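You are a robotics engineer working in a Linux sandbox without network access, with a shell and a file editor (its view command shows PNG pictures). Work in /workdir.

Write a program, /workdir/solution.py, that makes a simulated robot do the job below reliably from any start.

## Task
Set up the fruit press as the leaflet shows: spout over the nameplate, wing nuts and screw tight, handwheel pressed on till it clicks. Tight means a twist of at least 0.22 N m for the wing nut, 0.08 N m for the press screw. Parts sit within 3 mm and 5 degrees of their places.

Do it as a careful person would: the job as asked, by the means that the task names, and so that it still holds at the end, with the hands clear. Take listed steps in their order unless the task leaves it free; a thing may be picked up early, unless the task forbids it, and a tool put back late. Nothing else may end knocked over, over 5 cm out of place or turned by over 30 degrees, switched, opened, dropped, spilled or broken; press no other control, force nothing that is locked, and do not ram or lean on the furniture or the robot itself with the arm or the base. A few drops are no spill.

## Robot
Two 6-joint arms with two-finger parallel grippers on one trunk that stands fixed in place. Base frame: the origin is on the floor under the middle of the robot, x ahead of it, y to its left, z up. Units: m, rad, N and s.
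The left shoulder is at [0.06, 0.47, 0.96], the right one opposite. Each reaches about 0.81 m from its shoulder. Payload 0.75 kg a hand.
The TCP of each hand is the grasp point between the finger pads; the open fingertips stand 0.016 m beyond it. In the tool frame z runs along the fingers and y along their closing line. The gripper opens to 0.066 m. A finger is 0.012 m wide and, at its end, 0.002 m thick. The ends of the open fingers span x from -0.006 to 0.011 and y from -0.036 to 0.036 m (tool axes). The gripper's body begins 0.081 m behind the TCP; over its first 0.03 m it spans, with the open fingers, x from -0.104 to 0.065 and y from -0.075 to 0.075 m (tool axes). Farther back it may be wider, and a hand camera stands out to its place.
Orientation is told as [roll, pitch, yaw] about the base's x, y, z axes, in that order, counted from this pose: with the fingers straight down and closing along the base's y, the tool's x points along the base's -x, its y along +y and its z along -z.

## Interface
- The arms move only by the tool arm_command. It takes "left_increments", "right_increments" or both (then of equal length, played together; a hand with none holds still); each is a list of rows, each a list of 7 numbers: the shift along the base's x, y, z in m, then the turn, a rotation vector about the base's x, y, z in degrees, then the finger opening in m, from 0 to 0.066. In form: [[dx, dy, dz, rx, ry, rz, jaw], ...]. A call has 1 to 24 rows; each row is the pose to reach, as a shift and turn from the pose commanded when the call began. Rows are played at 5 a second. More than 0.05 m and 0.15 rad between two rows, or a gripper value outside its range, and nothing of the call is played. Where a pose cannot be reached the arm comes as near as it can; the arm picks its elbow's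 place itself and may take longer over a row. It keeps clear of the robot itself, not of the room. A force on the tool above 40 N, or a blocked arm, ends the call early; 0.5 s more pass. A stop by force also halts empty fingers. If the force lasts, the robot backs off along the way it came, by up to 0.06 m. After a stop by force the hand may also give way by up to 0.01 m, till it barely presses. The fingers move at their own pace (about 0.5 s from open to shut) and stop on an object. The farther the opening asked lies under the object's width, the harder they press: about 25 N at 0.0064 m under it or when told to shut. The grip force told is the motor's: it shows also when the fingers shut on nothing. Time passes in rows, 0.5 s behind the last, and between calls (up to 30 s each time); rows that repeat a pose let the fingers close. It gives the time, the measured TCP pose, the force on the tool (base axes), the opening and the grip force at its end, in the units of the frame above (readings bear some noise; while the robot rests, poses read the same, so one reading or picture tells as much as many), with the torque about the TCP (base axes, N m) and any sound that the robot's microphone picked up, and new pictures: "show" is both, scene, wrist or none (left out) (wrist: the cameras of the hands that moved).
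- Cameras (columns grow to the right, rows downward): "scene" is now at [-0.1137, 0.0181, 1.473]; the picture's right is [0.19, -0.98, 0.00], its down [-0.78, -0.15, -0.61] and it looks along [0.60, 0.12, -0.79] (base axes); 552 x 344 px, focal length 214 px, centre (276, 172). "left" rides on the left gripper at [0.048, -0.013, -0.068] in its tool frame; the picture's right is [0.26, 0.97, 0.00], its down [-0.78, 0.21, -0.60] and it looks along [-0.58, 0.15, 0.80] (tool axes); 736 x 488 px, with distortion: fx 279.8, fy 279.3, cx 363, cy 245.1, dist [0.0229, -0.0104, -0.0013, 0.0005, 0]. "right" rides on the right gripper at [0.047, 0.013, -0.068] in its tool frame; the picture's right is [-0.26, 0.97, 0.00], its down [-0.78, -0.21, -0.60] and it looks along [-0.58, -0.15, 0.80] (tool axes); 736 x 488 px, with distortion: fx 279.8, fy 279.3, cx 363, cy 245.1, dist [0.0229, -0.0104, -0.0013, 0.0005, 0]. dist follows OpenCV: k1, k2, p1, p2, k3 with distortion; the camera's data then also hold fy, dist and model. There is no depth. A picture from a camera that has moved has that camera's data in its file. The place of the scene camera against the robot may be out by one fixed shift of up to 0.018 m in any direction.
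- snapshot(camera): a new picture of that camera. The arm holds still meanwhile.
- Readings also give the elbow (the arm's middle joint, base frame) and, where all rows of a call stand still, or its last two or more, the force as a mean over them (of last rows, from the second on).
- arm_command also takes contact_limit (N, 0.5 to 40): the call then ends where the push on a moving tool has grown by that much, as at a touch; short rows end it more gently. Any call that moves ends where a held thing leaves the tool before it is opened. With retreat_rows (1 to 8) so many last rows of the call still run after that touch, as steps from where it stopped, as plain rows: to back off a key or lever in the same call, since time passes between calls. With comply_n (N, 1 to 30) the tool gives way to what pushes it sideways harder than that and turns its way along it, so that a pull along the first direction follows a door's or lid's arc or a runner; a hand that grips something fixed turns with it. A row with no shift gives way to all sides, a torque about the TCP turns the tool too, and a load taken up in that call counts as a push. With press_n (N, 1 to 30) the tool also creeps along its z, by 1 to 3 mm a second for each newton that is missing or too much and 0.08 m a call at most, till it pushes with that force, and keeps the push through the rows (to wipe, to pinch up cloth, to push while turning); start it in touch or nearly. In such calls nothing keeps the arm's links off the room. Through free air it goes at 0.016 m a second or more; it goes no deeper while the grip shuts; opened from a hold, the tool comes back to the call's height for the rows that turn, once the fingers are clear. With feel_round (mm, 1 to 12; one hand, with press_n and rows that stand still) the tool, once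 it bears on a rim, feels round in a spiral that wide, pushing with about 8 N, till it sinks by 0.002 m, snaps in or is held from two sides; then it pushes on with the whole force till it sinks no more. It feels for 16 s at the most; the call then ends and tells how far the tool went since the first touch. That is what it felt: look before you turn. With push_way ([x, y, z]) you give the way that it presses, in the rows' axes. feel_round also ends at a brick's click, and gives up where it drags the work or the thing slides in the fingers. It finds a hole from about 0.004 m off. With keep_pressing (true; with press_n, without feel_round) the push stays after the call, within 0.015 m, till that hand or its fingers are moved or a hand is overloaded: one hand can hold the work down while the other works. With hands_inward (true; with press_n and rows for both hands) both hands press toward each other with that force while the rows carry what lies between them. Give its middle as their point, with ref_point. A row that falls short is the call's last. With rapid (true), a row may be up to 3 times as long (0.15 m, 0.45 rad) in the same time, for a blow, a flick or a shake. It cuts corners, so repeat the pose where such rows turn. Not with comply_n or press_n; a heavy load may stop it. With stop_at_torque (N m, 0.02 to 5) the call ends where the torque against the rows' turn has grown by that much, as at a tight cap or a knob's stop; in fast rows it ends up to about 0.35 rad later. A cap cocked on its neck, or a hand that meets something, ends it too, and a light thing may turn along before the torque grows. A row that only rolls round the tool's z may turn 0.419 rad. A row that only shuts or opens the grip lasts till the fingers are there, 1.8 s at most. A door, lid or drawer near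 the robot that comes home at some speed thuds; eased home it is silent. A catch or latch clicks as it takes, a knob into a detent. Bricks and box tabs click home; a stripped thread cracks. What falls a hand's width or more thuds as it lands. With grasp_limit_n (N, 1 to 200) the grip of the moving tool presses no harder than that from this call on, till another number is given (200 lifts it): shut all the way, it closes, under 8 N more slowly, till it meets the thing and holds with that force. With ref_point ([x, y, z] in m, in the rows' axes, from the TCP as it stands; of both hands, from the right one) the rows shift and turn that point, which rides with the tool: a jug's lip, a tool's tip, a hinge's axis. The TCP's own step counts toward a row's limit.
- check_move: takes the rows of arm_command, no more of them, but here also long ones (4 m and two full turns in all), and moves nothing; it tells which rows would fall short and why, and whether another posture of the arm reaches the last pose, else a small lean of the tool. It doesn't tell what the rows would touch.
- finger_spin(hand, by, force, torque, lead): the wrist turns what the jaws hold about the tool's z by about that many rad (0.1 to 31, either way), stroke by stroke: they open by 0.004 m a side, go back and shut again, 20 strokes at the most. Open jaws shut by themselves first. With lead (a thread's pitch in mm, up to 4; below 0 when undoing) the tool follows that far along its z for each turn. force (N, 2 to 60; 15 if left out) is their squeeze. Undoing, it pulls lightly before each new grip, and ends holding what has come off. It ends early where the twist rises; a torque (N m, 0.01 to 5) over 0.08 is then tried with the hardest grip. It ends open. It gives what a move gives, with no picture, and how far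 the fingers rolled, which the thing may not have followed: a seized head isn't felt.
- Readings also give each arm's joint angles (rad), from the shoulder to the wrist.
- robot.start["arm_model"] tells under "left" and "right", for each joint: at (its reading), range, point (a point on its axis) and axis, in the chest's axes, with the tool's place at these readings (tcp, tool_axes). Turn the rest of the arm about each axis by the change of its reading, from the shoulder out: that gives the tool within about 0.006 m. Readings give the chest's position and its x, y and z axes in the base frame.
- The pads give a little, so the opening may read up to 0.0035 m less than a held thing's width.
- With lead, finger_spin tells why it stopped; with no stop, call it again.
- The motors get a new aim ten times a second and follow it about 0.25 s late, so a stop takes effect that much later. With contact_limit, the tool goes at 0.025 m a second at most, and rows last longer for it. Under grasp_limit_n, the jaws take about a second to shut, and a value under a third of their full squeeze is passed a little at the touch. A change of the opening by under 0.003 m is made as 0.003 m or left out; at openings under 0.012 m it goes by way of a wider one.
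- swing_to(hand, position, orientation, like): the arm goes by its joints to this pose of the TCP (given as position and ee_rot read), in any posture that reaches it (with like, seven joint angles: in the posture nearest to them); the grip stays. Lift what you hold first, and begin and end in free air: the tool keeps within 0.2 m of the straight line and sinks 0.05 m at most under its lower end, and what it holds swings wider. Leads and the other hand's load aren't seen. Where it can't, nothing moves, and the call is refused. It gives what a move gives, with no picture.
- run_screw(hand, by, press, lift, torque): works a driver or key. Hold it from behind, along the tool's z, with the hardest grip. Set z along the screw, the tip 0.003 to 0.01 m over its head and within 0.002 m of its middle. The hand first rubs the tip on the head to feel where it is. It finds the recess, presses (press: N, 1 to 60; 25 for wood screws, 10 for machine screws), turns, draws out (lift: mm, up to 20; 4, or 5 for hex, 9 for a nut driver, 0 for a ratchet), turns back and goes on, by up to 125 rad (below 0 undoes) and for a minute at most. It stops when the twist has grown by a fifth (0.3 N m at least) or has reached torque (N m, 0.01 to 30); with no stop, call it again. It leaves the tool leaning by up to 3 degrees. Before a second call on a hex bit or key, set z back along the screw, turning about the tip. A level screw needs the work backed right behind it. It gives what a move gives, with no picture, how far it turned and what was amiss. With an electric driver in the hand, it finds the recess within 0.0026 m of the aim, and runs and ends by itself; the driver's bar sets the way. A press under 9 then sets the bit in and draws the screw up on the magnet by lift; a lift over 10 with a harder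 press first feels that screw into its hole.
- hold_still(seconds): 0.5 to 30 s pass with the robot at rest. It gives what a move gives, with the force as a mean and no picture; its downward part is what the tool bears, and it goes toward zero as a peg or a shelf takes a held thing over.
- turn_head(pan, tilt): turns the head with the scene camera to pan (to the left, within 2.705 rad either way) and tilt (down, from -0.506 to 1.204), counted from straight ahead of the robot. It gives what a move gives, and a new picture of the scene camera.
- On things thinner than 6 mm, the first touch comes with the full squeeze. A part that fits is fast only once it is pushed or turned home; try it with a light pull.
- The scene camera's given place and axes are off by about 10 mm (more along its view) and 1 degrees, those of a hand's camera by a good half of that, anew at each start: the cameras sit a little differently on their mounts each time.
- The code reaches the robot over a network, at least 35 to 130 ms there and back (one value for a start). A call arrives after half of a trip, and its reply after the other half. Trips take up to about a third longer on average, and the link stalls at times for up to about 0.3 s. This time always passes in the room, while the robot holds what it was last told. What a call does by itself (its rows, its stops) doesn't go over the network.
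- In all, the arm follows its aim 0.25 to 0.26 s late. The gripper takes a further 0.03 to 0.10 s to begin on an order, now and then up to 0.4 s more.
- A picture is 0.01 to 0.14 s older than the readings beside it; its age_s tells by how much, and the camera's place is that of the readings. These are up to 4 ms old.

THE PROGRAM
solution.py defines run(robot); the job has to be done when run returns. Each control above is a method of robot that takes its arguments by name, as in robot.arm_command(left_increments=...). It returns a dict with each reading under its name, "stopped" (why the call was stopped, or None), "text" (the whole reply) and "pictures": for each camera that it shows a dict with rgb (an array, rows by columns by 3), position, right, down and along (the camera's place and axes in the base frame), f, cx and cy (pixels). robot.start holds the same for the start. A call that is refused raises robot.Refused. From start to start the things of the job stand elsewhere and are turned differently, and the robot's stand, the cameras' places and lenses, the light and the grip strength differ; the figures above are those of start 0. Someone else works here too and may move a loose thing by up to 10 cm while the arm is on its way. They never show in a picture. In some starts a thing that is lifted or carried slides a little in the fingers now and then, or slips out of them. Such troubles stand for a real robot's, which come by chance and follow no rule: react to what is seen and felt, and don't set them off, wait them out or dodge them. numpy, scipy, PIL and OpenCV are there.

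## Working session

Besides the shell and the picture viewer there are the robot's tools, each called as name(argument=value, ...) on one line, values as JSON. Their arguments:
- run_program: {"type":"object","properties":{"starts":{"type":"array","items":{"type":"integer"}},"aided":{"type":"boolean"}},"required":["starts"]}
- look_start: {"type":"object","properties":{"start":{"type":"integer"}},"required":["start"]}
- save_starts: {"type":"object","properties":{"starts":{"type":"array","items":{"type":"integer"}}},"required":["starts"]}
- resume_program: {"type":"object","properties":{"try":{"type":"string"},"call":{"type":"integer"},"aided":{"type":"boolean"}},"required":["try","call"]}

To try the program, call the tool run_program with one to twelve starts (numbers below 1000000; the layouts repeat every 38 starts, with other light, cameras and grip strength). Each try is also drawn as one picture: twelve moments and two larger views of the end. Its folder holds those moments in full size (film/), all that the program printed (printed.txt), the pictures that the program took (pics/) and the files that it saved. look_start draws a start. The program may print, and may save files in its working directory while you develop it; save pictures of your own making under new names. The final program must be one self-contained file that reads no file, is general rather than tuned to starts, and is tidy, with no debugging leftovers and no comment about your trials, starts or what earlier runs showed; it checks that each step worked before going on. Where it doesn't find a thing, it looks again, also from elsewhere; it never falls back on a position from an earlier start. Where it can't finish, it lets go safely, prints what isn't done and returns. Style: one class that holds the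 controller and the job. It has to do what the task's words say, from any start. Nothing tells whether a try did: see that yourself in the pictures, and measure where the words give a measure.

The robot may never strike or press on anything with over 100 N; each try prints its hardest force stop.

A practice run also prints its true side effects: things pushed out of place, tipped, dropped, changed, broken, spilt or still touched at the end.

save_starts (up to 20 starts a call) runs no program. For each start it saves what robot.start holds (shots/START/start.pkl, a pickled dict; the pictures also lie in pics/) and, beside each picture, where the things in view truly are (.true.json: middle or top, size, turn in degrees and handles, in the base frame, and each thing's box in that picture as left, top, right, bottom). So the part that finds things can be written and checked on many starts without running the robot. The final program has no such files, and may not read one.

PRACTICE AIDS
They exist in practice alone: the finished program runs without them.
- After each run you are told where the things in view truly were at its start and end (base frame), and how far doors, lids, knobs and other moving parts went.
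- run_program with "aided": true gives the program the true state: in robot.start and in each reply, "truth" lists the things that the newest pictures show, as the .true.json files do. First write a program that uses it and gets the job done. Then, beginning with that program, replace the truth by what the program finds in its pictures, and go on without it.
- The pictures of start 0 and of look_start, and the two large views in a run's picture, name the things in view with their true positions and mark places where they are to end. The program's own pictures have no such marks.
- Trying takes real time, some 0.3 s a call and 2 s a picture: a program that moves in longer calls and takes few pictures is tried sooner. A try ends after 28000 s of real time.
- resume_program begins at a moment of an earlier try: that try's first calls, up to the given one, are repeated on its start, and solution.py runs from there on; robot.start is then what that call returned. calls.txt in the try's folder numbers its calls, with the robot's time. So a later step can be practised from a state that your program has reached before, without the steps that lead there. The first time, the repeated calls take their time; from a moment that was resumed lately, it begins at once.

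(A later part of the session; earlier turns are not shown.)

```bash
cd /workdir; cat src/a_geom.py src/b_grip.py src/b_parts.py
```

```text
"""Sets up the fruit press with two soft arms and their hand cameras.

Every part has a small geometric model.  Fitting a model to the edges in a picture gives the part's pose; a
Kalman filter turns those fits into the places of the parts and into a calibration of both arms.
"""
import functools
import heapq
import itertools
from types import SimpleNamespace as Record

import cv2
import numpy as np
from scipy.spatial import ConvexHull, cKDTree
from scipy.spatial.transform import Rotation

PI = np.pi
MM = 0.001
TABLE = 0.74
OPEN = 0.066
EYE = np.eye(4)
UP = np.array([0.0, 0.0, 1.0])


def need(condition, trouble):
    """Breaks off the present attempt unless the condition holds."""
    if not condition:
        raise RuntimeError(trouble)


# ---------------------------------------------------------------- poses


def unit(v):
    return np.asarray(v, float) / (np.linalg.norm(v) + 1e-12)


def wrap(angle, period=2 * PI):
    return (angle + period / 2) % period - period / 2


def rot_x(a):
    c, s = np.cos(a), np.sin(a)
    return np.array([[1, 0, 0, 0], [0, c, -s, 0], [0, s, c, 0], [0, 0, 0, 1]])


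def rot_y(a):
    c, s = np.cos(a), np.sin(a)
    return np.array([[c, 0, s, 0], [0, 1, 0, 0], [-s, 0, c, 0], [0, 0, 0, 1]])


def rot_z(a):
    c, s = np.cos(a), np.sin(a)
    return np.array([[c, -s, 0, 0], [s, c, 0, 0], [0, 0, 1, 0], [0, 0, 0, 1]])


def at(x=0.0, y=0.0, z=0.0, yaw=0.0):
    pose = rot_z(yaw)
    pose[:3, 3] = x, y, z
    return pose


def frame(axes, origin):
    pose = np.eye(4)
    pose[:3, :3], pose[:3, 3] = axes, origin
    return pose


def inverse(pose):
    return frame(pose[:3, :3].T, -pose[:3, :3].T @ pose[:3, 3])


def apply(pose, points):
    return np.asarray(points) @ pose[:3, :3].T + pose[:3, 3]


def step(six):
    """The pose of a shift and a rotation vector."""
    return frame(cv2.Rodrigues(np.array(six[3:], float))[0], six[:3])


def turn_of(axes):
    return Rotation.from_matrix(axes).as_rotvec()


def between(a, b):
    """The step, in the axes of a, that leads from a to b."""
    change = inverse(a) @ b
    return np.r_[change[:3, 3], turn_of(change[:3, :3])]


def offset(a, b):
    """The shift and the turn, in base axes, that lead from a to b."""
    return np.r_[b[:3, 3] - a[:3, 3], turn_of(b[:3, :3] @ a[:3, :3].T)]


def moved(pose, six):
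    """The pose after a shift and a turn about its own origin, both in base axes."""
    change = step(six)
    return frame(change[:3, :3] @ pose[:3, :3], pose[:3, 3] + change[:3, 3])


def raised(pose, height):
    return at(z=height) @ pose


def yaw_of(pose):
    return np.arctan2(pose[1, 0] - pose[0, 1], pose[0, 0] + pose[1, 1])


def tilt_of(pose):
    return np.arccos(np.clip(pose[2, 2], -1, 1))


def pointing(position, azimuth, lean=0.0, spin=0.0):
    """A tool pose with the fingers down, leaning toward the azimuth and spun about its own z."""
    return at(*position, azimuth) @ rot_y(PI - lean) @ rot_z(spin)


# ---------------------------------------------------------------- arms

HANDS = ("left", "right")
SHOULDER = {"left": np.array([0.06, 0.47, 0.96]), "right": np.array([0.06, -0.47, 0.96])}
MIRROR = {"left": np.array([-1, 1, 1, -1, 1, -1]), "right": np.ones(6)}
UPPER_ARM, ELBOW_BEND, FOREARM, HAND = np.hypot(0.06, 0.3), np.arctan2(0.06, 0.3), 0.3, 0.1997
LOWEST = np.array([-1.9, -1.7, 0.3, -2.0, 0.25, -2.85])
HIGHEST = np.array([1.9, 1.15, 2.9, 2.0, 2.1, 2.85])


def forward(hand, q):
    wrist = at(*SHOULDER[hand], q[0]) @ rot_y(q[1]) @ at(0.06, 0, 0.3) @ rot_y(q[2]) @ at(z=FOREARM, yaw=q[3])
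    return wrist @ rot_y(q[4]) @ at(z=HAND, yaw=q[5])


def backward(hand, pose):
    """The joint angles for a tool pose; beyond reach, those of the stretched arm."""
    wrist = pose[:3, 3] - HAND * pose[:3, 2] - SHOULDER[hand]
    elbow = np.arccos(np.clip((wrist @ wrist - UPPER_ARM**2 - FOREARM**2) / (2 * UPPER_ARM * FOREARM), -1, 1))
    upper = np.arctan2(np.hypot(*wrist[:2]), wrist[2])
    upper -= np.arctan2(FOREARM * np.sin(elbow), UPPER_ARM + FOREARM * np.cos(elbow))
    waist = np.arctan2(wrist[1], wrist[0])
    rest = (rot_z(waist) @ rot_y(upper + elbow)).T[:3, :3] @ pose[:3, :3]
    return np.array([waist, upper - ELBOW_BEND, elbow + ELBOW_BEND, np.arctan2(rest[1, 2], rest[0, 2]),
                     np.arccos(np.clip(rest[2, 2], -1, 1)), np.arctan2(rest[2, 1], -rest[2, 0])])


def leeway(q):
    """How far the joints are from their limits, the stretched elbow and the straight wrist (rad)."""
    return min((q - LOWEST).min(), (HIGHEST - q).min(), q[2] - ELBOW_BEND - 0.42)


# ---------------------------------------------------------------- shapes (given in mm)


def line(a, b, count, pose=EYE):
    a, b = apply(pose, np.array([a, b]) * MM)
    share = (np.arange(count) + 1.0) / (count + 1)
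    return [("edge", np.c_[a + share[:, None] * (b - a), np.tile(unit(b - a), (count, 1))])]


def ring(radius, z, count, pose=EYE, gap=0.0):
    """A round edge; the gap is the half angle left open toward -y."""
    angle = gap - PI / 2 + (np.arange(count) + 0.5) / count * (2 * PI - 2 * gap)
    c, s = np.cos(angle), np.sin(angle)
    points = apply(pose, np.c_[radius * c, radius * s, np.full(count, z)] * MM)
    return [("edge", np.c_[points, np.c_[-s, c, 0 * c] @ pose[:3, :3].T])]


def solid(corners, pose=EYE):
    return [("solid", apply(pose, np.array(corners) * MM))]


def box(x, y, z, pose=EYE):
    return solid(list(itertools.product(x, y, z)), pose)


def flank(r0, z0, r1, z1, count, pose=EYE):
    """The outline of a cone or cylinder, which depends on where it is seen from."""
    return [("flank", (r0 * MM, z0 * MM, r1 * MM, z1 * MM, count, pose))]


def lathe(profile, count, pose=EYE):
    """A convex turned body from (radius, z) pairs, with so many outline points on each stretch."""
    angle = np.arange(16) * PI / 8
    body = solid([(r * np.cos(a), r * np.sin(a), z) for r, z in profile for a in angle], pose)
    return body + [item for a, b in zip(profile, profile[1:]) if count for item in flank(*a, *b, count, pose)]


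def bulge(profile, count):
    """A rounded body whose outline wanders over its surface with the eye."""
    return lathe(profile, 0) + [("bulge", (np.array(profile) * MM, count))]


def tube(inner, outer, z0, z1, gap=0.0):
    bounds = np.linspace(gap - PI / 2, 1.5 * PI - gap, 17)
    return [("solid", np.array([(r * np.cos(a), r * np.sin(a), z) for r in (inner / 0.981, outer)
                                for a in pair for z in (z0, z1)]) * MM) for pair in zip(bounds, bounds[1:])]


def outline(corners, counts, pose=EYE):
    """Edges from corner to corner, round a face."""
    pairs = zip(corners, corners[1:] + corners[:1], itertools.cycle(counts))
    return [item for a, b, count in pairs if count for item in line(a, b, count, pose)]


def model(items):
    def of(kind):
        return [value for key, value in items if key == kind]

    faces, cloud = [], []
    for corners in of("solid"):
        hull = ConvexHull(corners)
        faces.append(hull.equations[np.unique(hull.equations.round(4), axis=0, return_index=True)[1]])
        for a, b in corners[np.unique(np.sort(hull.simplices[:, [0, 1, 1, 2, 2, 0]].reshape(-1, 2)), axis=0)]:
            cloud.append(np.linspace(a, b, int(np.linalg.norm(b - a) / 0.004) + 2))
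    cloud = np.vstack(cloud)
    cloud = cloud[np.unique((cloud / 0.004).round(), axis=0, return_index=True)[1]]
    return Record(edges=np.vstack(of("edge") + [np.zeros((0, 6))]), flanks=of("flank"), bulges=of("bulge"),
                  cloud=cloud, corners=np.vstack(of("solid")), faces=np.vstack(faces).astype(np.float32),
                  first=np.cumsum([0] + [len(f) for f in faces[:-1]]))


def distance(shape, points):
    """How far each point is outside the shape, at the least."""
    beyond = points.astype(np.float32) @ shape.faces[:, :3].T + shape.faces[:, 3]
    return np.maximum.reduceat(beyond, shape.first, 1).min(1)


def hidden(shape, points, eye, margin):
    """Which points the shape, grown by the margin, hides from the eye."""
    if not len(points):
        return np.zeros(0, bool)
    normals = shape.faces[:, :3].T
    beyond = points.astype(np.float32) @ normals + shape.faces[:, 3] - np.float32(margin)
    rate = (eye - points).astype(np.float32) @ normals
    reach = -beyond / np.where(np.abs(rate) < 1e-9, np.float32(1e-9), rate)
    enter = np.maximum.reduceat(np.where(rate < 0, reach, 0), shape.first, 1)
    leave = np.minimum.reduceat(np.where(rate >= 0, reach, 1), shape.first, 1)
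    return (np.maximum(enter, 0) < np.minimum(leave, 1)).any(1)


def contour(shape, eye):
    """Points and directions of all edges and outlines, for an eye given in the shape's frame."""
    pieces = [shape.edges]
    for r0, z0, r1, z1, count, pose in shape.flanks:
        seen = (eye - pose[:3, 3]) @ pose[:3, :3]
        cosine = (r0 + (r1 - r0) / (z1 - z0) * (seen[2] - z0)) / max(np.hypot(*seen[:2]), 1e-9)
        share = (np.arange(count)[:, None] + 1.0) / (count + 1) if abs(cosine) < 1 else np.full((count, 1), np.nan)
        for side in (1, -1):
            angle = np.arctan2(seen[1], seen[0]) + side * np.arccos(np.clip(cosine, -1, 1))
            a, b = apply(pose, [(r * np.cos(angle), r * np.sin(angle), z) for r, z in ((r0, z0), (r1, z1))])
            pieces.append(np.c_[a + share * (b - a), np.tile(unit(b - a), (count, 1))])
    for profile, count in shape.bulges:
        c, s = np.cos(np.arange(count) * 2 * PI / count), np.sin(np.arange(count) * 2 * PI / count)
        out = np.arctan2(profile[:, 0] - (eye[0] * c + eye[1] * s)[:, None], eye[2] - profile[:, 1])
        r, z = profile[out.argmax(1)].T
        pieces.append(np.c_[r * c, r * s, z, -s, c, 0 * c])
    return np.vstack(pieces)


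def finger_edges(jaw):
    """The three outline edges of each finger that the hand's camera sees."""
    items = solid(np.eye(4, 3) + 999)
    for side in (-1, 1):
        near, far = (8.8, side * (jaw / 2 + 0.1), 17.35), (-1.15, side * (jaw / 2 - 0.3), 16.55)
        items += line(near, far, 10) + line(near, (18.5, side * (jaw / 2 + 20.2), -30), 30)
        items += line(far, (-17.3, side * (jaw / 2 + 4), -30), 30)
    return model(items)


@functools.lru_cache(None)
def gripper(jaw, whole=True):
    """The fingers at an opening in mm; the whole gripper adds the camera, the body and the wrist."""
    items = []
    for side in (-1, 1):
        wedge = [(9, 0, 17.4), (9, 1, 17.4), (-1.5, -0.3, 16.8), (-1.5, 1, 16.8),
                 (22, 6.5, -60), (24.6, 33, -60), (-27.6, 6.5, -60), (-27.6, 33, -60)]
        knuckle = [(x, y, z) for y in (14, 43) for x, z in ((-12, -32), (17, -32), (24, -42), (24, -62), (-24, -62))]
        for corners in (wedge, knuckle):
            items += solid([(x, side * (jaw / 2 + y), z) for x, y, z in corners])
    if whole:
        items += box((-30, 30), (-jaw / 2 - 42, jaw / 2 + 42), (-81, -60)) + box((30, 66), (-32, 32), (-100, -60))
        items += box((-104, 65), (-75, 75), (-150, -81)) + box((-35, 35), (-40, 40), (-235, -150))
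    return model(items)


def base_shape():
    items = box((-128.7, 128.7), (-78.4, 78.4), (0, 28.4))
    for side in (-1, 1):
        items += flank(3.6, -126, 3.6, 126, 30, at(0, side * 0.0758, 0.026) @ rot_y(PI / 2))
        items += flank(3.6, -76, 3.6, 76, 20, at(side * 0.1261, 0, 0.026) @ rot_x(PI / 2))
        post = at(side * 0.1)
        items += lathe([(16.8, 29.6), (16.8, 34.4), (8.7, 39.6)], 0, post)
        items += ring(16.8, 29.6, 24, post) + ring(16.8, 34.4, 24, post)
        items += lathe([(8.7, 39.6), (8.7, 149.7)], 26, post) + ring(8.7, 149.7, 20, post)
        items += lathe([(3.85, 149.7), (3.85, 184)], 12, post) + ring(3.85, 149.7, 10, post) + ring(3.85, 184, 12, post)
        for y in (-0.0531, 0.0531):
            pin = at(side * 0.0531, y)
            items += lathe([(3.8, 29.6), (3.8, 37.4), (1.5, 41)], 2, pin) + ring(3.8, 29.6, 10, pin)
    return model(items)


def pan_shape():
    items = tube(64.7, 70, 0, 24, 0.208) + lathe([(65, 0), (65, 3.5)], 0) + flank(70, 0, 70, 24, 4)
    items += ring(70, 24, 80, gap=0.208) + ring(64.7, 24, 80, gap=0.208)
    items += box((-11.3, 11.3), (-99.5, -60), (0, 3.5)) + line((-11.3, -99.5, 3.5), (11.3, -99.5, 3.5), 8)
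    for s in (-1, 1):
        items += box((s * 11.3, s * 14.4), (-99.5, -68), (0, 15.8)) + line((s * 13.4, -63.3, 24), (s * 14.4, -68.5, 24), 3)
        items += outline([(s * x, y, 15.8) for x, y in ((11.3, -70), (11.3, -99.5), (14.4, -99.5), (14.4, -70))],
                         (10, 1, 10, 0))
        for y in (-0.03935, 0.03935):
            items += lathe([(2.5, 3.5), (2.5, 9.9), (1.4, 13)], 2, at(s * 0.03935, y))
    return model(items)


def basket_shape():
    return model(tube(44.1, 50.9, 0, 69.5) + flank(50.9, 5, 50.9, 69.5, 10)
                 + ring(44.1, 0, 30) + ring(44.1, 69.5, 71) + ring(50.7, 69.5, 71))


def bag_shape():
    return model(bulge([(37, 2), (39.1, 10), (39.7, 20), (38.7, 31), (33.3, 38.6)], 72)
                 + lathe([(6.8, 38.6), (6.8, 51)], 2) + lathe([(6.8, 51), (11.9, 59)], 0) + ring(11.9, 59, 29))


def plate_shape():
    return model(lathe([(41.9, 0), (41.9, 11.7)], 3) + ring(41.9, 11.7, 70) + lathe([(20.5, 11.7), (20.5, 35.5)], 6)
                 + ring(20.5, 35.5, 40) + lathe([(5, 35.5), (5, 39.5), (3, 45.8)], 2) + ring(3, 45.8, 8))


def block_shape():
    return model(lathe([(24.7, 0), (24.7, 23.6)], 8) + ring(24.7, 23.6, 50)
                 + lathe([(14, 23.6), (14, 26.1)], 0) + ring(14, 26.1, 40))


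def beam_shape():
    corners = [(-118.1, -15.9), (118.1, -15.9), (118.1, 15.9), (-118.1, 15.9)]
    items = box((-118.1, 118.1), (-15.9, 15.9), (0, 15.8))
    items += outline([(*c, 15.8) for c in corners], (44, 10)) + outline([(*c, 0) for c in corners], (16, 4))
    items += lathe([(14.25, 15.8), (14.25, 23.6)], 2) + ring(14.25, 23.6, 30) + ring(6.4, 23.6, 20)
    return model(items + ring(4.6, 15.8, 16, at(0.1)) + ring(4.6, 15.8, 16, at(-0.1)))


def nut_shape():
    items = lathe([(9.35, 0), (9.35, 10.6)], 4) + ring(9.35, 10.6, 24) + ring(4.2, 10.6, 16) + ring(9.35, 0, 16)
    wing = [(10.4, 1.5), (20.2, 13.3), (18.9, 17.9), (15.5, 19.7), (6.7, 10.6)]
    for s in (-1, 1):
        items += solid([(s * x, y, z) for x, z in wing for y in (-1.9, 1.9)])
        for y in (-1.9, 1.9):
            items += outline([(s * x, y, z) for x, z in wing], (5, 2, 2, 4, 0))
        for x, z in wing[1:3]:
            items += line((s * x, -1.9, z), (s * x, 1.9, z), 2)
    return model(items)


def screw_shape():
    hexagon = [(14.4 * np.sin(a), 14.4 * np.cos(a)) for a in np.arange(6) * PI / 3]
    items = lathe([(4.75, 0), (4.75, 18)], 8) + ring(4.4, 0, 10) + lathe([(5.65, 18), (5.65, 38.8)], 8)
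    items += lathe([(4.8, 52.7), (4.8, 62), (3.65, 64.6)], 0) + flank(4.8, 52.7, 4.8, 62, 6) + ring(3.65, 64.6, 10)
    items += solid([(*c, z) for c in hexagon for z in (38.8, 52.7)])
    for z in (38.8, 52.7):
        items += outline([(*c, z) for c in hexagon], (6,))
    return model(items + [item for c in hexagon for item in line((*c, 38.8), (*c, 52.7), 6)])


def wheel_shape():
    return model(tube(20.7, 27.9, 0, 14.8) + ring(27.9, 14.8, 50) + ring(20.7, 14.8, 40) + flank(27.9, 0, 27.9, 14.8, 5)
                 + lathe([(11.8, 0), (11.8, 18.4)], 2) + ring(11.8, 18.4, 24))


def holder_shape():
    corners = [(-24.9, -24.9), (24.9, -24.9), (24.9, 24.9), (-24.9, 24.9)]
    items = box((-25, 25), (-25, 25), (0, 50)) + outline([(*c, 50) for c in corners], (14,)) + ring(7.4, 50, 20)
    return model(items + [item for c in corners for item in line((*c, 0), (*c, 50), 10)])


def grasp(height, past, openings, side=0.0, turn=0.0, skew=0.0, drawback=0.0, rest=EYE):
    """A way to hold a part, at all leans of the tool.  The spot held lies at this height and so far to the side, and
    the tips go past it; there is an opening to take and one to let go.  With a skew the part turns into line as the
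    fingers shut.  A drawback keeps the grasp for want of a better one."""
    spot = apply(rest @ rot_z(turn), np.array([0, side, height]) * MM)
    return [Record(opening=openings[0] * MM, release=openings[1] * MM, drawback=drawback, lean=abs(lean),
                   **{key: inverse(rest) @ pointing(spot, turn + angle, lean) @ at(-0.001, 0, (past - 17) * MM)
                      for key, angle in (("pose", skew), ("hold", 0.0))})
            for lean in np.radians(np.arange(-48, 67, 6))]


def part(shape, period=0.0, seat=0.0, entry=0.0, grasps=(), rough=1, rest=EYE):
    """A part looks the same after a turn by its period (0: after any).  Its seat is its height on the press, its
    entry the way down to it, its rest the pose in which it lies on a table at the origin."""
    flat = apply(rest, shape.corners)[:, :2]
    flat = flat[ConvexHull(flat).vertices]
    rim = np.vstack([np.linspace(a, b, int(np.linalg.norm(b - a) / 0.015) + 1, False) for a, b in zip(flat, np.roll(flat, -1, 0))])
    return Record(shape=shape, period=period, seat=seat * MM, entry=entry * MM, grasps=grasps, rough=rough, rest=rest,
                  footprint=apply(inverse(rest), np.c_[rim, np.zeros(len(rim))]))


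LYING = at(z=0.0108) @ rot_y(np.radians(79)) @ at(z=-0.032)
NUT_GRASPS = grasp(6, 4.5, (36, 30)) + grasp(13, 8, (58, 52), turn=PI / 2, drawback=1.0)
NUT_GRASPS += [way for skew in (-0.45, 0.45) for way in grasp(6, 4.5, (46, 36), skew=skew, drawback=1.2)]
SCREW_GRASPS = [way for turn in (0, PI) for skew in (0, -0.6, 0.6)
                for way in grasp(45.8, 6, (46 + 25 * abs(skew), 40), 0, turn, skew, 2 * abs(skew), LYING)]
PAN_GRASPS = [way for turn in np.radians(np.arange(-150, 151, 15)) if abs(wrap(turn - PI / 4, PI / 2)) > 0.1
              for side, way_round in ((67.4, 0), (-67.4, PI)) for way in grasp(16, 8, (20, 14), side, turn + way_round)[::2]]
BEAM_GRASPS = grasp(9, 6, (50, 42)) + grasp(9, 6, (40, 40), drawback=0.3)
BEAM_GRASPS += [way for turn in np.radians([45, 70, 90, 110, 135]) for way in grasp(19, 2.5, (42, 38), 0, turn, drawback=0.9)[8:]]
PARTS = {
    "base": part(base_shape(), PI),
    "pan": part(pan_shape(), 2 * PI, 29.6, 13, PAN_GRASPS),
    "basket": part(basket_shape(), 0, 33.1, 11, grasp(58, 12, (26, 18), 47.5) + grasp(58, 12, (26, 18), -47.5)),
    "bag": part(bag_shape(), 0, 33.1, 70, grasp(51, 6, (42, 30)), rough=3),
    "plate": part(plate_shape(), 0, 76.5, 30, grasp(25, 7, (58, 50))),
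    "block": part(block_shape(), 0, 112, 12, grasp(14, 8, (66, 60))),
    "beam": part(beam_shape(), PI, 149.7, 37, BEAM_GRASPS),
    "nut1": part(nut_shape(), PI, 165.5, 21, NUT_GRASPS),
    "nut2": part(nut_shape(), PI, 165.5, 21, NUT_GRASPS),
    "screw": part(screw_shape(), PI / 3, 134.5, 41, SCREW_GRASPS, rest=LYING),
    "wheel": part(wheel_shape(), 0, 187.2, 14, grasp(8, 6, (66, 66))),
    "holder": part(holder_shape(), PI / 2),
}
```

```bash
cd /workdir; cat src/c_cam.py src/d_const.py
```

```text
# ---------------------------------------------------------------- pictures


def camera_pose(picture):
    u, _, v = np.linalg.svd(np.array([picture["right"], picture["down"], picture["along"]]).T)
    return frame(u @ v, picture["position"])


def prepare(picture):
    """A picture as brightness and two colour contrasts, with its lens."""
    rgb = np.asarray(picture["rgb"])
    r, g, b = cv2.split(rgb.astype(np.float32))
    tones = cv2.GaussianBlur(cv2.merge([(r + g + b) / 3, (r - g) * 1.2, ((r + g) / 2 - b) * 1.2]), (0, 0), 0.6)
    smooth = cv2.GaussianBlur(tones, (0, 0), 1.0)
    gx, gy = cv2.Sobel(smooth, -1, 1, 0) / 8, cv2.Sobel(smooth, -1, 0, 1) / 8
    xx, xy, yy = (gx * gx).sum(2), (gx * gy).sum(2), (gy * gy).sum(2)
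    return Record(rgb=rgb, tones=tones, grain=np.dstack([xx - yy, 2 * xy]) / (xx + yy + 16)[..., None],
                  focal=np.array([picture["f"], picture["fy"]]), centre=np.array([picture["cx"], picture["cy"]]),
                  lens=np.array(picture["dist"], float))


def project(view, points):
    depth = np.maximum(points[..., 2], 1e-4)
    x, y, k = points[..., 0] / depth, points[..., 1] / depth, view.lens
    r = np.minimum(x * x + y * y, 3.0)
    gain = 1 + r * (k[0] + r * (k[1] + r * k[4]))
    return np.stack([x * gain + 2 * k[2] * x * y + k[3] * (r + 2 * x * x),
                     y * gain + k[2] * (r + 2 * y * y) + 2 * k[3] * x * y], -1) * view.focal + view.centre


def rays(view, pixels):
    matrix = np.array([[view.focal[0], 0, view.centre[0]], [0, view.focal[1], view.centre[1]], [0, 0, 1]])
    flat = cv2.undistortPoints(np.array(pixels, float).reshape(-1, 1, 2), matrix, view.lens).reshape(-1, 2)
    return np.c_[flat, np.ones(len(flat))]


def sample(image, pixels, border=cv2.BORDER_REPLICATE):
    return cv2.remap(image, pixels.astype(np.float32), None, cv2.INTER_LINEAR, borderMode=border)


def in_sight(view, points):
    """Which points, given in the camera's frame, lie within the picture."""
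    pixels = project(view, points)
    return (points[..., 2] > 0.01) & ((pixels > 3) & (pixels < np.array(view.rgb.shape[1::-1]) - 4)).all(-1)


def visible_edges(view, shape, pose, others=()):
    """Indices, points, pixels and normals of the edges that show; poses are in the camera's frame."""
    eye = inverse(pose)[:3, 3]
    edges = contour(shape, eye)
    index = np.flatnonzero(np.isfinite(edges[:, 0]))
    index = index[in_sight(view, apply(pose, edges[index, :3]))]
    index = index[~hidden(shape, edges[index, :3], eye, -0.0002)]
    for other, other_pose in others:
        back = inverse(other_pose)
        index = index[~hidden(other, apply(back @ pose, edges[index, :3]), back[:3, 3], 0.0007)]
    points = edges[index, :3]
    pixels = project(view, apply(pose, points))
    along = project(view, apply(pose, points + edges[index, 3:] * 1e-4)) - pixels
    along /= np.linalg.norm(along, axis=1, keepdims=True) + 1e-12
    return index, points, pixels, along[:, ::-1] * [-1, 1]


def nearest_edges(view, pixels, normals, reach):
    """For each pixel, how far along its normal the likeliest edge lies, and how much to trust it."""
    steps = np.arange(-reach - 1, reach + 1.01, 0.5)
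    spots = pixels[:, None] + steps[:, None] * normals[:, None]
    profile = sum(sample(view.tones, spots + k * normals[:, None, ::-1] * [1, -1]) for k in (-1, 0, 1)) / 3
    slope = np.linalg.norm(profile[:, 2:] - profile[:, :-2], axis=2)
    middle, steps = slope[:, 1:-1], steps[2:-2]
    peak = (middle >= slope[:, :-2]) & (middle > slope[:, 2:])
    best = (peak * np.minimum(middle, 20 + 0.2 * middle) * np.exp(-((steps / reach) ** 2))).argmax(1)
    row = np.arange(len(best))
    a, b, c = slope[row, best], slope[row, best + 1], slope[row, best + 2]
    found = peak[row, best]
    return steps[best] + found * 0.25 * (a - c) / np.minimum(a - 2 * b + c, -1e-6), found * np.clip((b - 2) / 6, 0, 1)


def edge_rates(view, pose, points, normals):
    """How each edge point moves along its normal as the shape steps in its own frame."""
    seen = apply(pose, points)
    pixels = project(view, seen)
    rate = np.stack([((project(view, seen + 1e-5 * axis) - pixels) * normals).sum(1) for axis in pose[:3, :3].T], 1)
    return pixels, np.c_[rate, np.cross(points, rate)] / 1e-5


def fit_edges(view, shape, pose, prior, information, others=(), reaches=(6, 4, 3, 2, 2)):
    """Draws the shape onto the picture's edges; gives its pose, how well it matches and how sure that is."""
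    for reach in reaches:
        index, points, pixels, normals = visible_edges(view, shape, pose, others)
        if len(points) < 12:
            return Record(pose=pose, score=0.0, count=0)
        gap, trust = nearest_edges(view, pixels, normals, reach)
        targets = pixels + gap[:, None] * normals
        for width in (0.5, 0.3, 0.22, 0.22):
            pixels, rates = edge_rates(view, pose, points, normals)
            miss = ((targets - pixels) * normals).sum(1)
            weight = trust / (1 + (miss / (width * reach)) ** 2) ** 2
            total = (rates.T * weight) @ rates + information
            pose = pose @ step(np.linalg.solve(total, (rates.T * weight) @ miss - information @ between(prior, pose)))
    slack = 0.4 * reach * np.maximum(1, 0.15 / apply(pose, points)[:, 2])
    return Record(pose=pose, score=float(np.mean(trust * (np.abs(miss) < slack))), count=len(points), information=total,
                  index=index, targets=targets, normals=normals, weight=weight)


def best_shift(view, shape, pose, radius, others=()):
    """Slides the shape's outline over the picture; gives the pose at which it matches best, and how well."""
    _, _, pixels, normals = visible_edges(view, shape, pose, others)
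    if len(pixels) < 12:
        return pose, 0.0
    thin = max(1, len(pixels) // 150)
    pixels, (nx, ny) = pixels[::thin], normals[::thin].T
    shifts = np.mgrid[-radius:radius + 1:2, -radius:radius + 1:2].reshape(2, -1).T
    grain = sample(view.grain, pixels + shifts[:, None], cv2.BORDER_CONSTANT)
    match = (grain * np.c_[nx * nx - ny * ny, 2 * nx * ny]).sum(2).mean(1)
    a, b = rays(view, [pixels.mean(0), pixels.mean(0) + shifts[match.argmax()]])
    return step(np.r_[0, 0, 0, np.cross(unit(a), unit(b))]) @ pose, float(match.max())


PARKED = {hand: pointing((0.3, SHOULDER[hand][1], 1.08), 0.0, 0.2) for hand in HANDS}
PLATFORM = (0.19, 0.838)
UPRIGHT_REACH = 0.548
CELL = 0.005
ARM_DOUBT = np.r_[np.full(6, 0.028), 0.003, 0.003, 0.007, np.full(3, 0.005), np.full(3, 0.001), np.full(3, 0.003)]
FINE = np.array([0.0007, 0.0007, 0.003, 0.015, 0.015, 0.008])
FAIR = np.array([0.0015, 0.0015, 0.004, 0.025, 0.025, 0.025])
LOOSE = np.array([0.0018, 0.0018, 0.002, 0.035, 0.035, 0.1])
STUDS = {"nut1": -0.1, "nut2": 0.1}
MATES = {"block": ("plate", 0.04), "screw": ("beam", 0.0236), "wheel": ("screw", 0.0527)}
```

```bash
cd /workdir; cat src/e_ctl.py
```

```text
class FruitPress:
    """The controller of both arms, and the job."""

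    def __init__(self, robot):
        self.robot = robot
        self.reading = robot.start
        self.aim = {hand: self.measured(hand) for hand in HANDS}
        self.jaw = dict.fromkeys(HANDS, OPEN)
        self.lens = {hand: inverse(self.measured(hand)) @ camera_pose(robot.start["pictures"][hand]) for hand in HANDS}
        self.held = dict.fromkeys(HANDS)
        self.where, self.fitted, self.table = {}, [], None
        self.slots = {name: slice(36 + 6 * i, 42 + 6 * i) for i, name in enumerate(PARTS)}
        self.slots.update(left=slice(0, 18), right=slice(18, 36))
        self.error = {hand: np.zeros(18) for hand in HANDS}
        self.spread = np.diag(np.r_[ARM_DOUBT, ARM_DOUBT, np.ones(6 * len(PARTS))] ** 2)
        self.last_seen_from = {hand: self.measured(hand) for hand in HANDS}

    # ------------------------------------------------------------ readings and calibration

    def call(self, name, **arguments):
        reply = getattr(self.robot, name)(**arguments)
        if "left_position" in reply:
            self.reading = reply
        return reply

    def measured(self, hand):
        axes = Rotation.from_euler("xyz", self.reading[hand + "_ee_rot"]).as_matrix()
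        return frame(axes, self.reading[hand + "_position"]) @ rot_y(PI)

    def joints(self, hand):
        return np.delete(self.reading[hand + "_joint angles"], 2) * MIRROR[hand]

    def width(self, hand):
        return self.reading[hand + "_gripper_width"]

    def force(self, hand):
        return np.array(self.reading[hand + "_force"])

    def tool(self, hand, error=None):
        """Where the tool truly is.  The error holds joint offsets, the camera's seat and a passing remainder."""
        error = self.error[hand] if error is None else error
        q = self.joints(hand)
        return self.measured(hand) @ inverse(forward(hand, q)) @ forward(hand, q + error[:6]) @ step(error[12:])

    def seat(self, hand, error=None):
        """The camera in the tool's frame."""
        return self.lens[hand] @ step((self.error[hand] if error is None else error)[6:12])

    def angles_for(self, hand, pose):
        """The joint readings at which the tool truly has this pose."""
        return backward(hand, pose @ inverse(step(self.error[hand][12:]))) - self.error[hand][:6]

    def note(self, name, pose, doubt, within=EYE):
        """Takes a part to be at this pose, with a doubt along and about the axes within which it has that pose."""
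        slot, axes = self.slots[name], np.kron(np.eye(2), within[:3, :3])
        self.where[name] = pose
        self.spread[slot, :] = self.spread[:, slot] = 0
        self.spread[slot, slot] = axes.T @ np.diag(np.square(doubt)) @ axes

    def drift(self, hand):
        """Lets the remainder of the arm's error fade with the way gone since the last picture."""
        way = between(self.last_seen_from[hand], self.measured(hand))
        keep = 0.97 * np.exp(-np.linalg.norm(way[:3]) / 0.15 - np.linalg.norm(way[3:]) / 0.6)
        fade = np.r_[np.ones(12), np.full(6, keep)]
        slot = self.slots[hand]
        self.error[hand] = self.error[hand] * fade
        self.spread[slot, :] *= fade[:, None]
        self.spread[:, slot] *= fade
        self.spread[slot, slot] += np.diag(np.r_[np.full(6, 4e-4), np.zeros(6), ARM_DOUBT[12:]] ** 2 * (1 - keep**2))
        self.last_seen_from[hand] = self.measured(hand)

    def expect(self, hand, name):
        """A part's pose in the camera (the fingers' for None), and how that depends on the unknowns."""
        def pose_for(error):
            back = inverse(self.seat(hand, error))
            return back if name is None else back @ inverse(self.tool(hand, error)) @ self.where[name]

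        pose = pose_for(self.error[hand])
        rates = np.zeros((6, len(self.spread)))
        rates[:, self.slots[hand]] = np.array([between(pose, pose_for(self.error[hand] + 1e-5 * e))
                                               for e in np.eye(18)]).T / 1e-5
        if name is not None:
            rates[:, self.slots[name]] = np.eye(6)
        return Record(pose=pose, rates=rates, spread=rates @ self.spread @ rates.T)

    def learn(self, expected, fit):
        """Shares out among the unknowns what a fit has shown."""
        gain = self.spread @ expected.rates.T @ np.linalg.inv(expected.spread)
        change = gain @ between(expected.pose, fit.pose)
        self.spread -= gain @ (expected.spread - np.linalg.inv(fit.information)) @ gain.T
        self.spread = (self.spread + self.spread.T) / 2
        for hand in HANDS:
            self.error[hand] = self.error[hand] + change[self.slots[hand]]
        for name in self.where:
            self.where[name] = self.where[name] @ step(change[self.slots[name]])

    def find_fingers(self, hand, view):
        """Calibrates the camera's seat on the outline of the open fingers."""
        shape, expected = finger_edges(self.width(hand) / MM), self.expect(hand, None)
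        _, points, _, normals = visible_edges(view, shape, expected.pose)
        shifts = np.mgrid[-12:13, -12:13, -12:13].reshape(3, -1).T * 1.3 * MM
        grain = sample(view.grain, project(view, apply(expected.pose, points[::3] + shifts[:, None])))
        nx, ny = normals[::3].T
        start = expected.pose @ at(*shifts[(grain * np.c_[nx * nx - ny * ny, 2 * nx * ny]).sum((1, 2)).argmax()])
        fit = fit_edges(view, shape, start, expected.pose, np.linalg.inv(expected.spread))
        if fit.score > 0.85:
            self.learn(expected, fit)
        return fit.score > 0.85

    # ------------------------------------------------------------ looking

    def picture(self, hand):
        for _ in range(4):
            picture = self.call("snapshot", camera=hand)["pictures"][hand]
            if np.mean(picture["rgb"]) > 25:
                break
        self.drift(hand)
        return prepare(picture)

    def screens(self, hand, but):
        """All that may hide a part from this hand's camera, in the camera's frame."""
        back = inverse(self.seat(hand))
        world = back @ inverse(self.tool(hand))
        things = [(PARTS[name].shape, world @ pose) for name, pose in self.where.items() if name != but]
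        if self.held[hand] and self.held[hand].name != but:
            things.append((PARTS[self.held[hand].name].shape, back @ self.held[hand].pose))
        return [(gripper(round(self.width(hand) / MM), False), back)] + things

    def sight(self, hand, view, name, least=0.55):
        """Fits a part near where it is thought to be; what a good fit shows is taken over."""
        shape, expected, screens = PARTS[name].shape, self.expect(hand, name), self.screens(hand, name)
        information = np.linalg.inv(expected.spread)
        blur = 280 * np.sqrt(np.linalg.eigvalsh(expected.spread[:3, :3])[-1]) / np.linalg.norm(expected.pose[:3, 3])
        start = best_shift(view, shape, expected.pose, int(min(3 * blur, 70)), screens)[0] if blur > 1.5 else expected.pose
        fit = fit_edges(view, shape, start, expected.pose, information, screens,
                        np.maximum((10, 8, 6, 4, 3, 2, 2) if blur > 8 else (5, 4, 3, 2, 2), 2 * PARTS[name].rough))
        surprise = between(expected.pose, fit.pose)
        fit.surprise = np.sqrt(surprise @ information @ surprise)
        fit.good = fit.score >= least and fit.count >= 25 and fit.surprise < 6
        if fit.good:
            self.learn(expected, fit)
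        return fit

    # ------------------------------------------------------------ moving

    def play(self, hand, poses, **options):
        """Plays tool poses, given as readings; tells whether all of them were played."""
        for first in range(0, len(poses), 24):
            steps = [offset(self.aim[hand], pose) for pose in poses[first:first + 24]]
            rows = [[*map(float, s[:3]), *map(float, np.degrees(s[3:])), float(self.jaw[hand])] for s in steps]
            reply = self.call("arm_command", **{hand + "_increments": rows}, **options)
            if reply["stopped"] or "out of reach" in reply["text"]:
                self.lose_aim(hand)
                return False
            self.aim[hand] = moved(self.aim[hand], steps[-1])
        return True

    def lose_aim(self, hand):
        """After the robot has changed the command by itself, takes the one that holds the arm where it is."""
        self.aim[hand] = self.resting(hand, backward(hand, self.measured(hand)))

    def resting(self, hand, q):
        """The command under which the joints rest at these angles, urged neither way."""
        return forward(hand, q + (self.lag(hand, q, 1) + self.lag(hand, q, -1)) / 2)

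    def lag(self, hand, q, change):
        """How far the command has to lead joints that stick and sag, as they move this way."""
        span = np.hypot(*(forward(hand, q)[:3, 3] - SHOULDER[hand])[:2])
        return np.radians(np.where(change > 0, [0.1, -0.8 * span, -0.1, 0.1, 0.15, 0.1],
                                   [-0.1, -3.6 * span, -0.75, -0.1, -0.2, -0.1]))

    def correct(self, hand, goal, share):
        """Books a share of what the joints fell short by to the command, so that the next move makes up for it."""
        short = goal - backward(hand, self.measured(hand))
        self.aim[hand] = forward(hand, backward(hand, self.aim[hand]) - share * np.clip(short, -0.04, 0.04))

    def sweep(self, hand, postures):
        """Moves joint by joint through these postures."""
        postures = [backward(hand, self.aim[hand])] + postures
        goal, change = postures[-1], postures[-1] - postures[-2]
        postures[-1] = goal + self.lag(hand, goal, change)
        poses = [self.aim[hand]]
        for a, b in zip(postures, postures[1:]):
            for share in np.linspace(0, 1, int(np.abs(b - a).max() / 0.01) + 2):
                pose = forward(hand, a + (b - a) * share)
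                way = offset(poses[-1], pose)
                if np.linalg.norm(way[:3]) > 0.03 or np.linalg.norm(way[3:]) > 0.11 or share == 1:
                    poses.append(pose)
        need(self.play(hand, poses[1:] + poses[-1:] * 2), "the arm was stopped on its way")
        self.correct(hand, goal, 0.5 * (np.abs(change) > 0.05))

    def push(self, hand, way, pace=0.015, **options):
        """Shifts and turns the command along a straight line."""
        count = int(max(np.linalg.norm(way[:3]) / pace, np.linalg.norm(way[3:]) / 0.1)) + 1
        poses = [moved(self.aim[hand], way * min(k / count, 1)) for k in range(1, count + 2)]
        return self.play(hand, poses, **options)

    def nudge(self, hand, way, care=FINE, learn=0.4, pace=0.015):
        """Shifts and turns the tool itself.  A way that is short beside the care spares the stickiest joints."""
        now = self.measured(hand)
        q = backward(hand, now)
        rates = np.array([offset(now, forward(hand, q + 1e-5 * e)) for e in np.eye(6)]).T / 1e-5 / care[:, None]
        ease = np.radians([1, 0.25, 0.7, 1, 1, 1]) * max(1, np.abs(way / care).max() / 2, abs(way[2] / care[2]) * 2) ** 2
        weight = rates.T @ rates
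        change = np.linalg.solve(weight + np.diag(ease**-2), weight @ (backward(hand, moved(now, way)) - q))
        moving = np.abs(change) > np.radians([0.03, 0.15, 0.08, 0.08, 0.06, 0.1])
        command = np.where(moving, q + change + self.lag(hand, q + change, change), backward(hand, self.aim[hand]))
        need(self.push(hand, offset(self.aim[hand], forward(hand, command)), pace), "the hand was stopped")
        self.correct(hand, q + change, learn * moving)

    def settle(self, hand, goal, care=FINE, tries=6):
        """Corrects the command till the tool rests at the goal, within the care."""
        for left in range(tries, -1, -1):
            miss = offset(self.tool(hand), goal)
            there = np.hypot(*miss[:2]) < care[0] and (np.abs(miss) < care).all()
            if there or not left:
                return there
            need(np.linalg.norm(miss[:3]) < 0.12, "the hand is far from its place")
            self.nudge(hand, miss, care)

    def roll(self, hand, angle, pace, **options):
        """Rolls the wrist alone by this angle, from where it is."""
        rest, count = self.resting(hand, backward(hand, self.measured(hand))), int(abs(angle) / pace) + 1
        return self.play(hand, [rest @ rot_z(angle * min(k / count, 1)) for k in range(count + 2)], **options)

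    def swing(self, hand, pose):
        """A move by the robot's own planner, after which the command is known exactly."""
        angles = Rotation.from_matrix((pose @ rot_y(PI))[:3, :3]).as_euler("xyz")
        self.call("swing_to", hand=hand, position=list(map(float, pose[:3, 3])), orientation=list(map(float, angles)))
        self.aim[hand] = pose

    def set_jaw(self, hand, opening, **options):
        self.jaw[hand] = opening
        return self.play(hand, [self.aim[hand]] * 2, **options)

    # ------------------------------------------------------------ keeping clear

    def obstacles(self, *but):
        clouds = [apply(pose, PARTS[name].shape.cloud) for name, pose in self.where.items() if name not in but]
        return np.vstack(clouds + [np.full((1, 3), 9.0)])

    def clearance(self, pose, jaw, points, load=None):
        """How far the gripper at this pose, with a load, keeps from these points and from the table."""
        bodies = [(gripper(round(jaw / MM)), pose)] + ([(PARTS[load.name].shape, pose @ load.pose)] if load else [])
        least = 0.05
        for shape, place in bodies:
            local = apply(inverse(place), points)
            local = local[((local > shape.corners.min(0) - least) & (local < shape.corners.max(0) + least)).all(1)]
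            least = min(least, distance(shape, local).min()) if len(local) else least
        return least

    def headroom(self, pose, jaw, platform=True, load=None):
        """How far the gripper and its load are above the table, and clear of the robot's own platform."""
        corners = apply(pose, gripper(round(jaw / MM)).corners)
        if load:
            corners = np.vstack([corners, apply(pose @ load.pose, PARTS[load.name].shape.corners)])
        beside = np.maximum(corners[:, 0] - PLATFORM[0], corners[:, 2] - PLATFORM[1]).min() if platform else np.inf
        return min(corners[:, 2].min() - TABLE, beside)

    def route(self, hand, start, end, margin):
        """Postures that lead from start to end past all known things, the shortest such way first."""
        points, load, jaw = self.obstacles(), self.held[hand], self.jaw[hand]

        def room(q):
            pose = forward(hand, q + self.error[hand][:6])
            return min(self.clearance(pose, jaw, points, load), self.headroom(pose, jaw, load=load))

        ends = [(forward(hand, q)[:3, 3], min(room(q), margin) - 0.003) for q in (start, end)]

        @functools.lru_cache(None)
        def clear(i, j):
            a, b = stops[i], stops[j]
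            for share in np.linspace(0, 1, int(np.abs(b - a).max() / 0.03) + 2)[1:]:
                q = a + (b - a) * share
                spot = forward(hand, q)[:3, 3]
                if room(q) < min([margin] + [least + 0.15 * np.linalg.norm(spot - place) for place, least in ends]):
                    return False
            return True

        stops = [start, end]
        for q in (start, end):
            stops += [backward(hand, raised(forward(hand, q), height)) for height in (0.04, 0.09, 0.15)]
            stops += [q + np.array([0, -lift, 0, 0, 0.3 * lift, 0]) for lift in (0.1, 0.2, 0.35)]
            stops += [q + np.array([0, -1.4 * fold, fold, 0, 0.4 * fold, 0]) for fold in (0.3, 0.6, 0.9)]
        stops = stops[:2] + [q for q in stops[2:] if leeway(q) > -0.05]
        poses = [forward(hand, q) for q in stops]
        queue, done = [(0.0, [0])], set()
        while queue:
            length, path = heapq.heappop(queue)
            if path[-1] in done or (len(path) > 1 and not clear(*path[-2:])):
                continue
            if path[-1] == 1:
                return [stops[i] for i in path[1:]]
            done.add(path[-1])
            for j in set(range(len(stops))) - done:
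                way = offset(poses[path[-1]], poses[j])
                heapq.heappush(queue, (length + np.linalg.norm(way * [1, 1, 1, 0.1, 0.1, 0.1]) + 0.01, path + [j]))
        return None

    def travel(self, hand, goal):
        """Goes to a true pose on a way that keeps clear of all known things."""
        start, end = backward(hand, self.aim[hand]), self.angles_for(hand, goal)
        need(leeway(end) > -0.15, "a pose is out of reach")
        route = self.route(hand, start, end, 0.03) or self.route(hand, start, end, 0.012)
        need(route, "no free way")
        self.sweep(hand, route)

    def viewpoint(self, hand, target, reach, azimuth, lean, spin=0.0):
        """The tool pose that shows the target from this far, just beyond the fingertips."""
        pose = pointing((0, 0, 0), azimuth, lean, spin)
        lens = self.lens[hand][:3, 3]
        return at(*(target - apply(pose, lens + reach * unit([-0.2, -8 * lens[1], 1])))) @ pose

    def bearing(self, hand, point):
        return np.arctan2(*(point - SHOULDER[hand])[1::-1])

    def park(self, hand):
        if np.linalg.norm(offset(self.measured(hand), PARKED[hand])[:3]) > 0.08:
            self.travel(hand, PARKED[hand])

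    def stand_by(self, working):
        """Gets the other hand out of the way."""
        self.park(HANDS[working == HANDS[0]])
```

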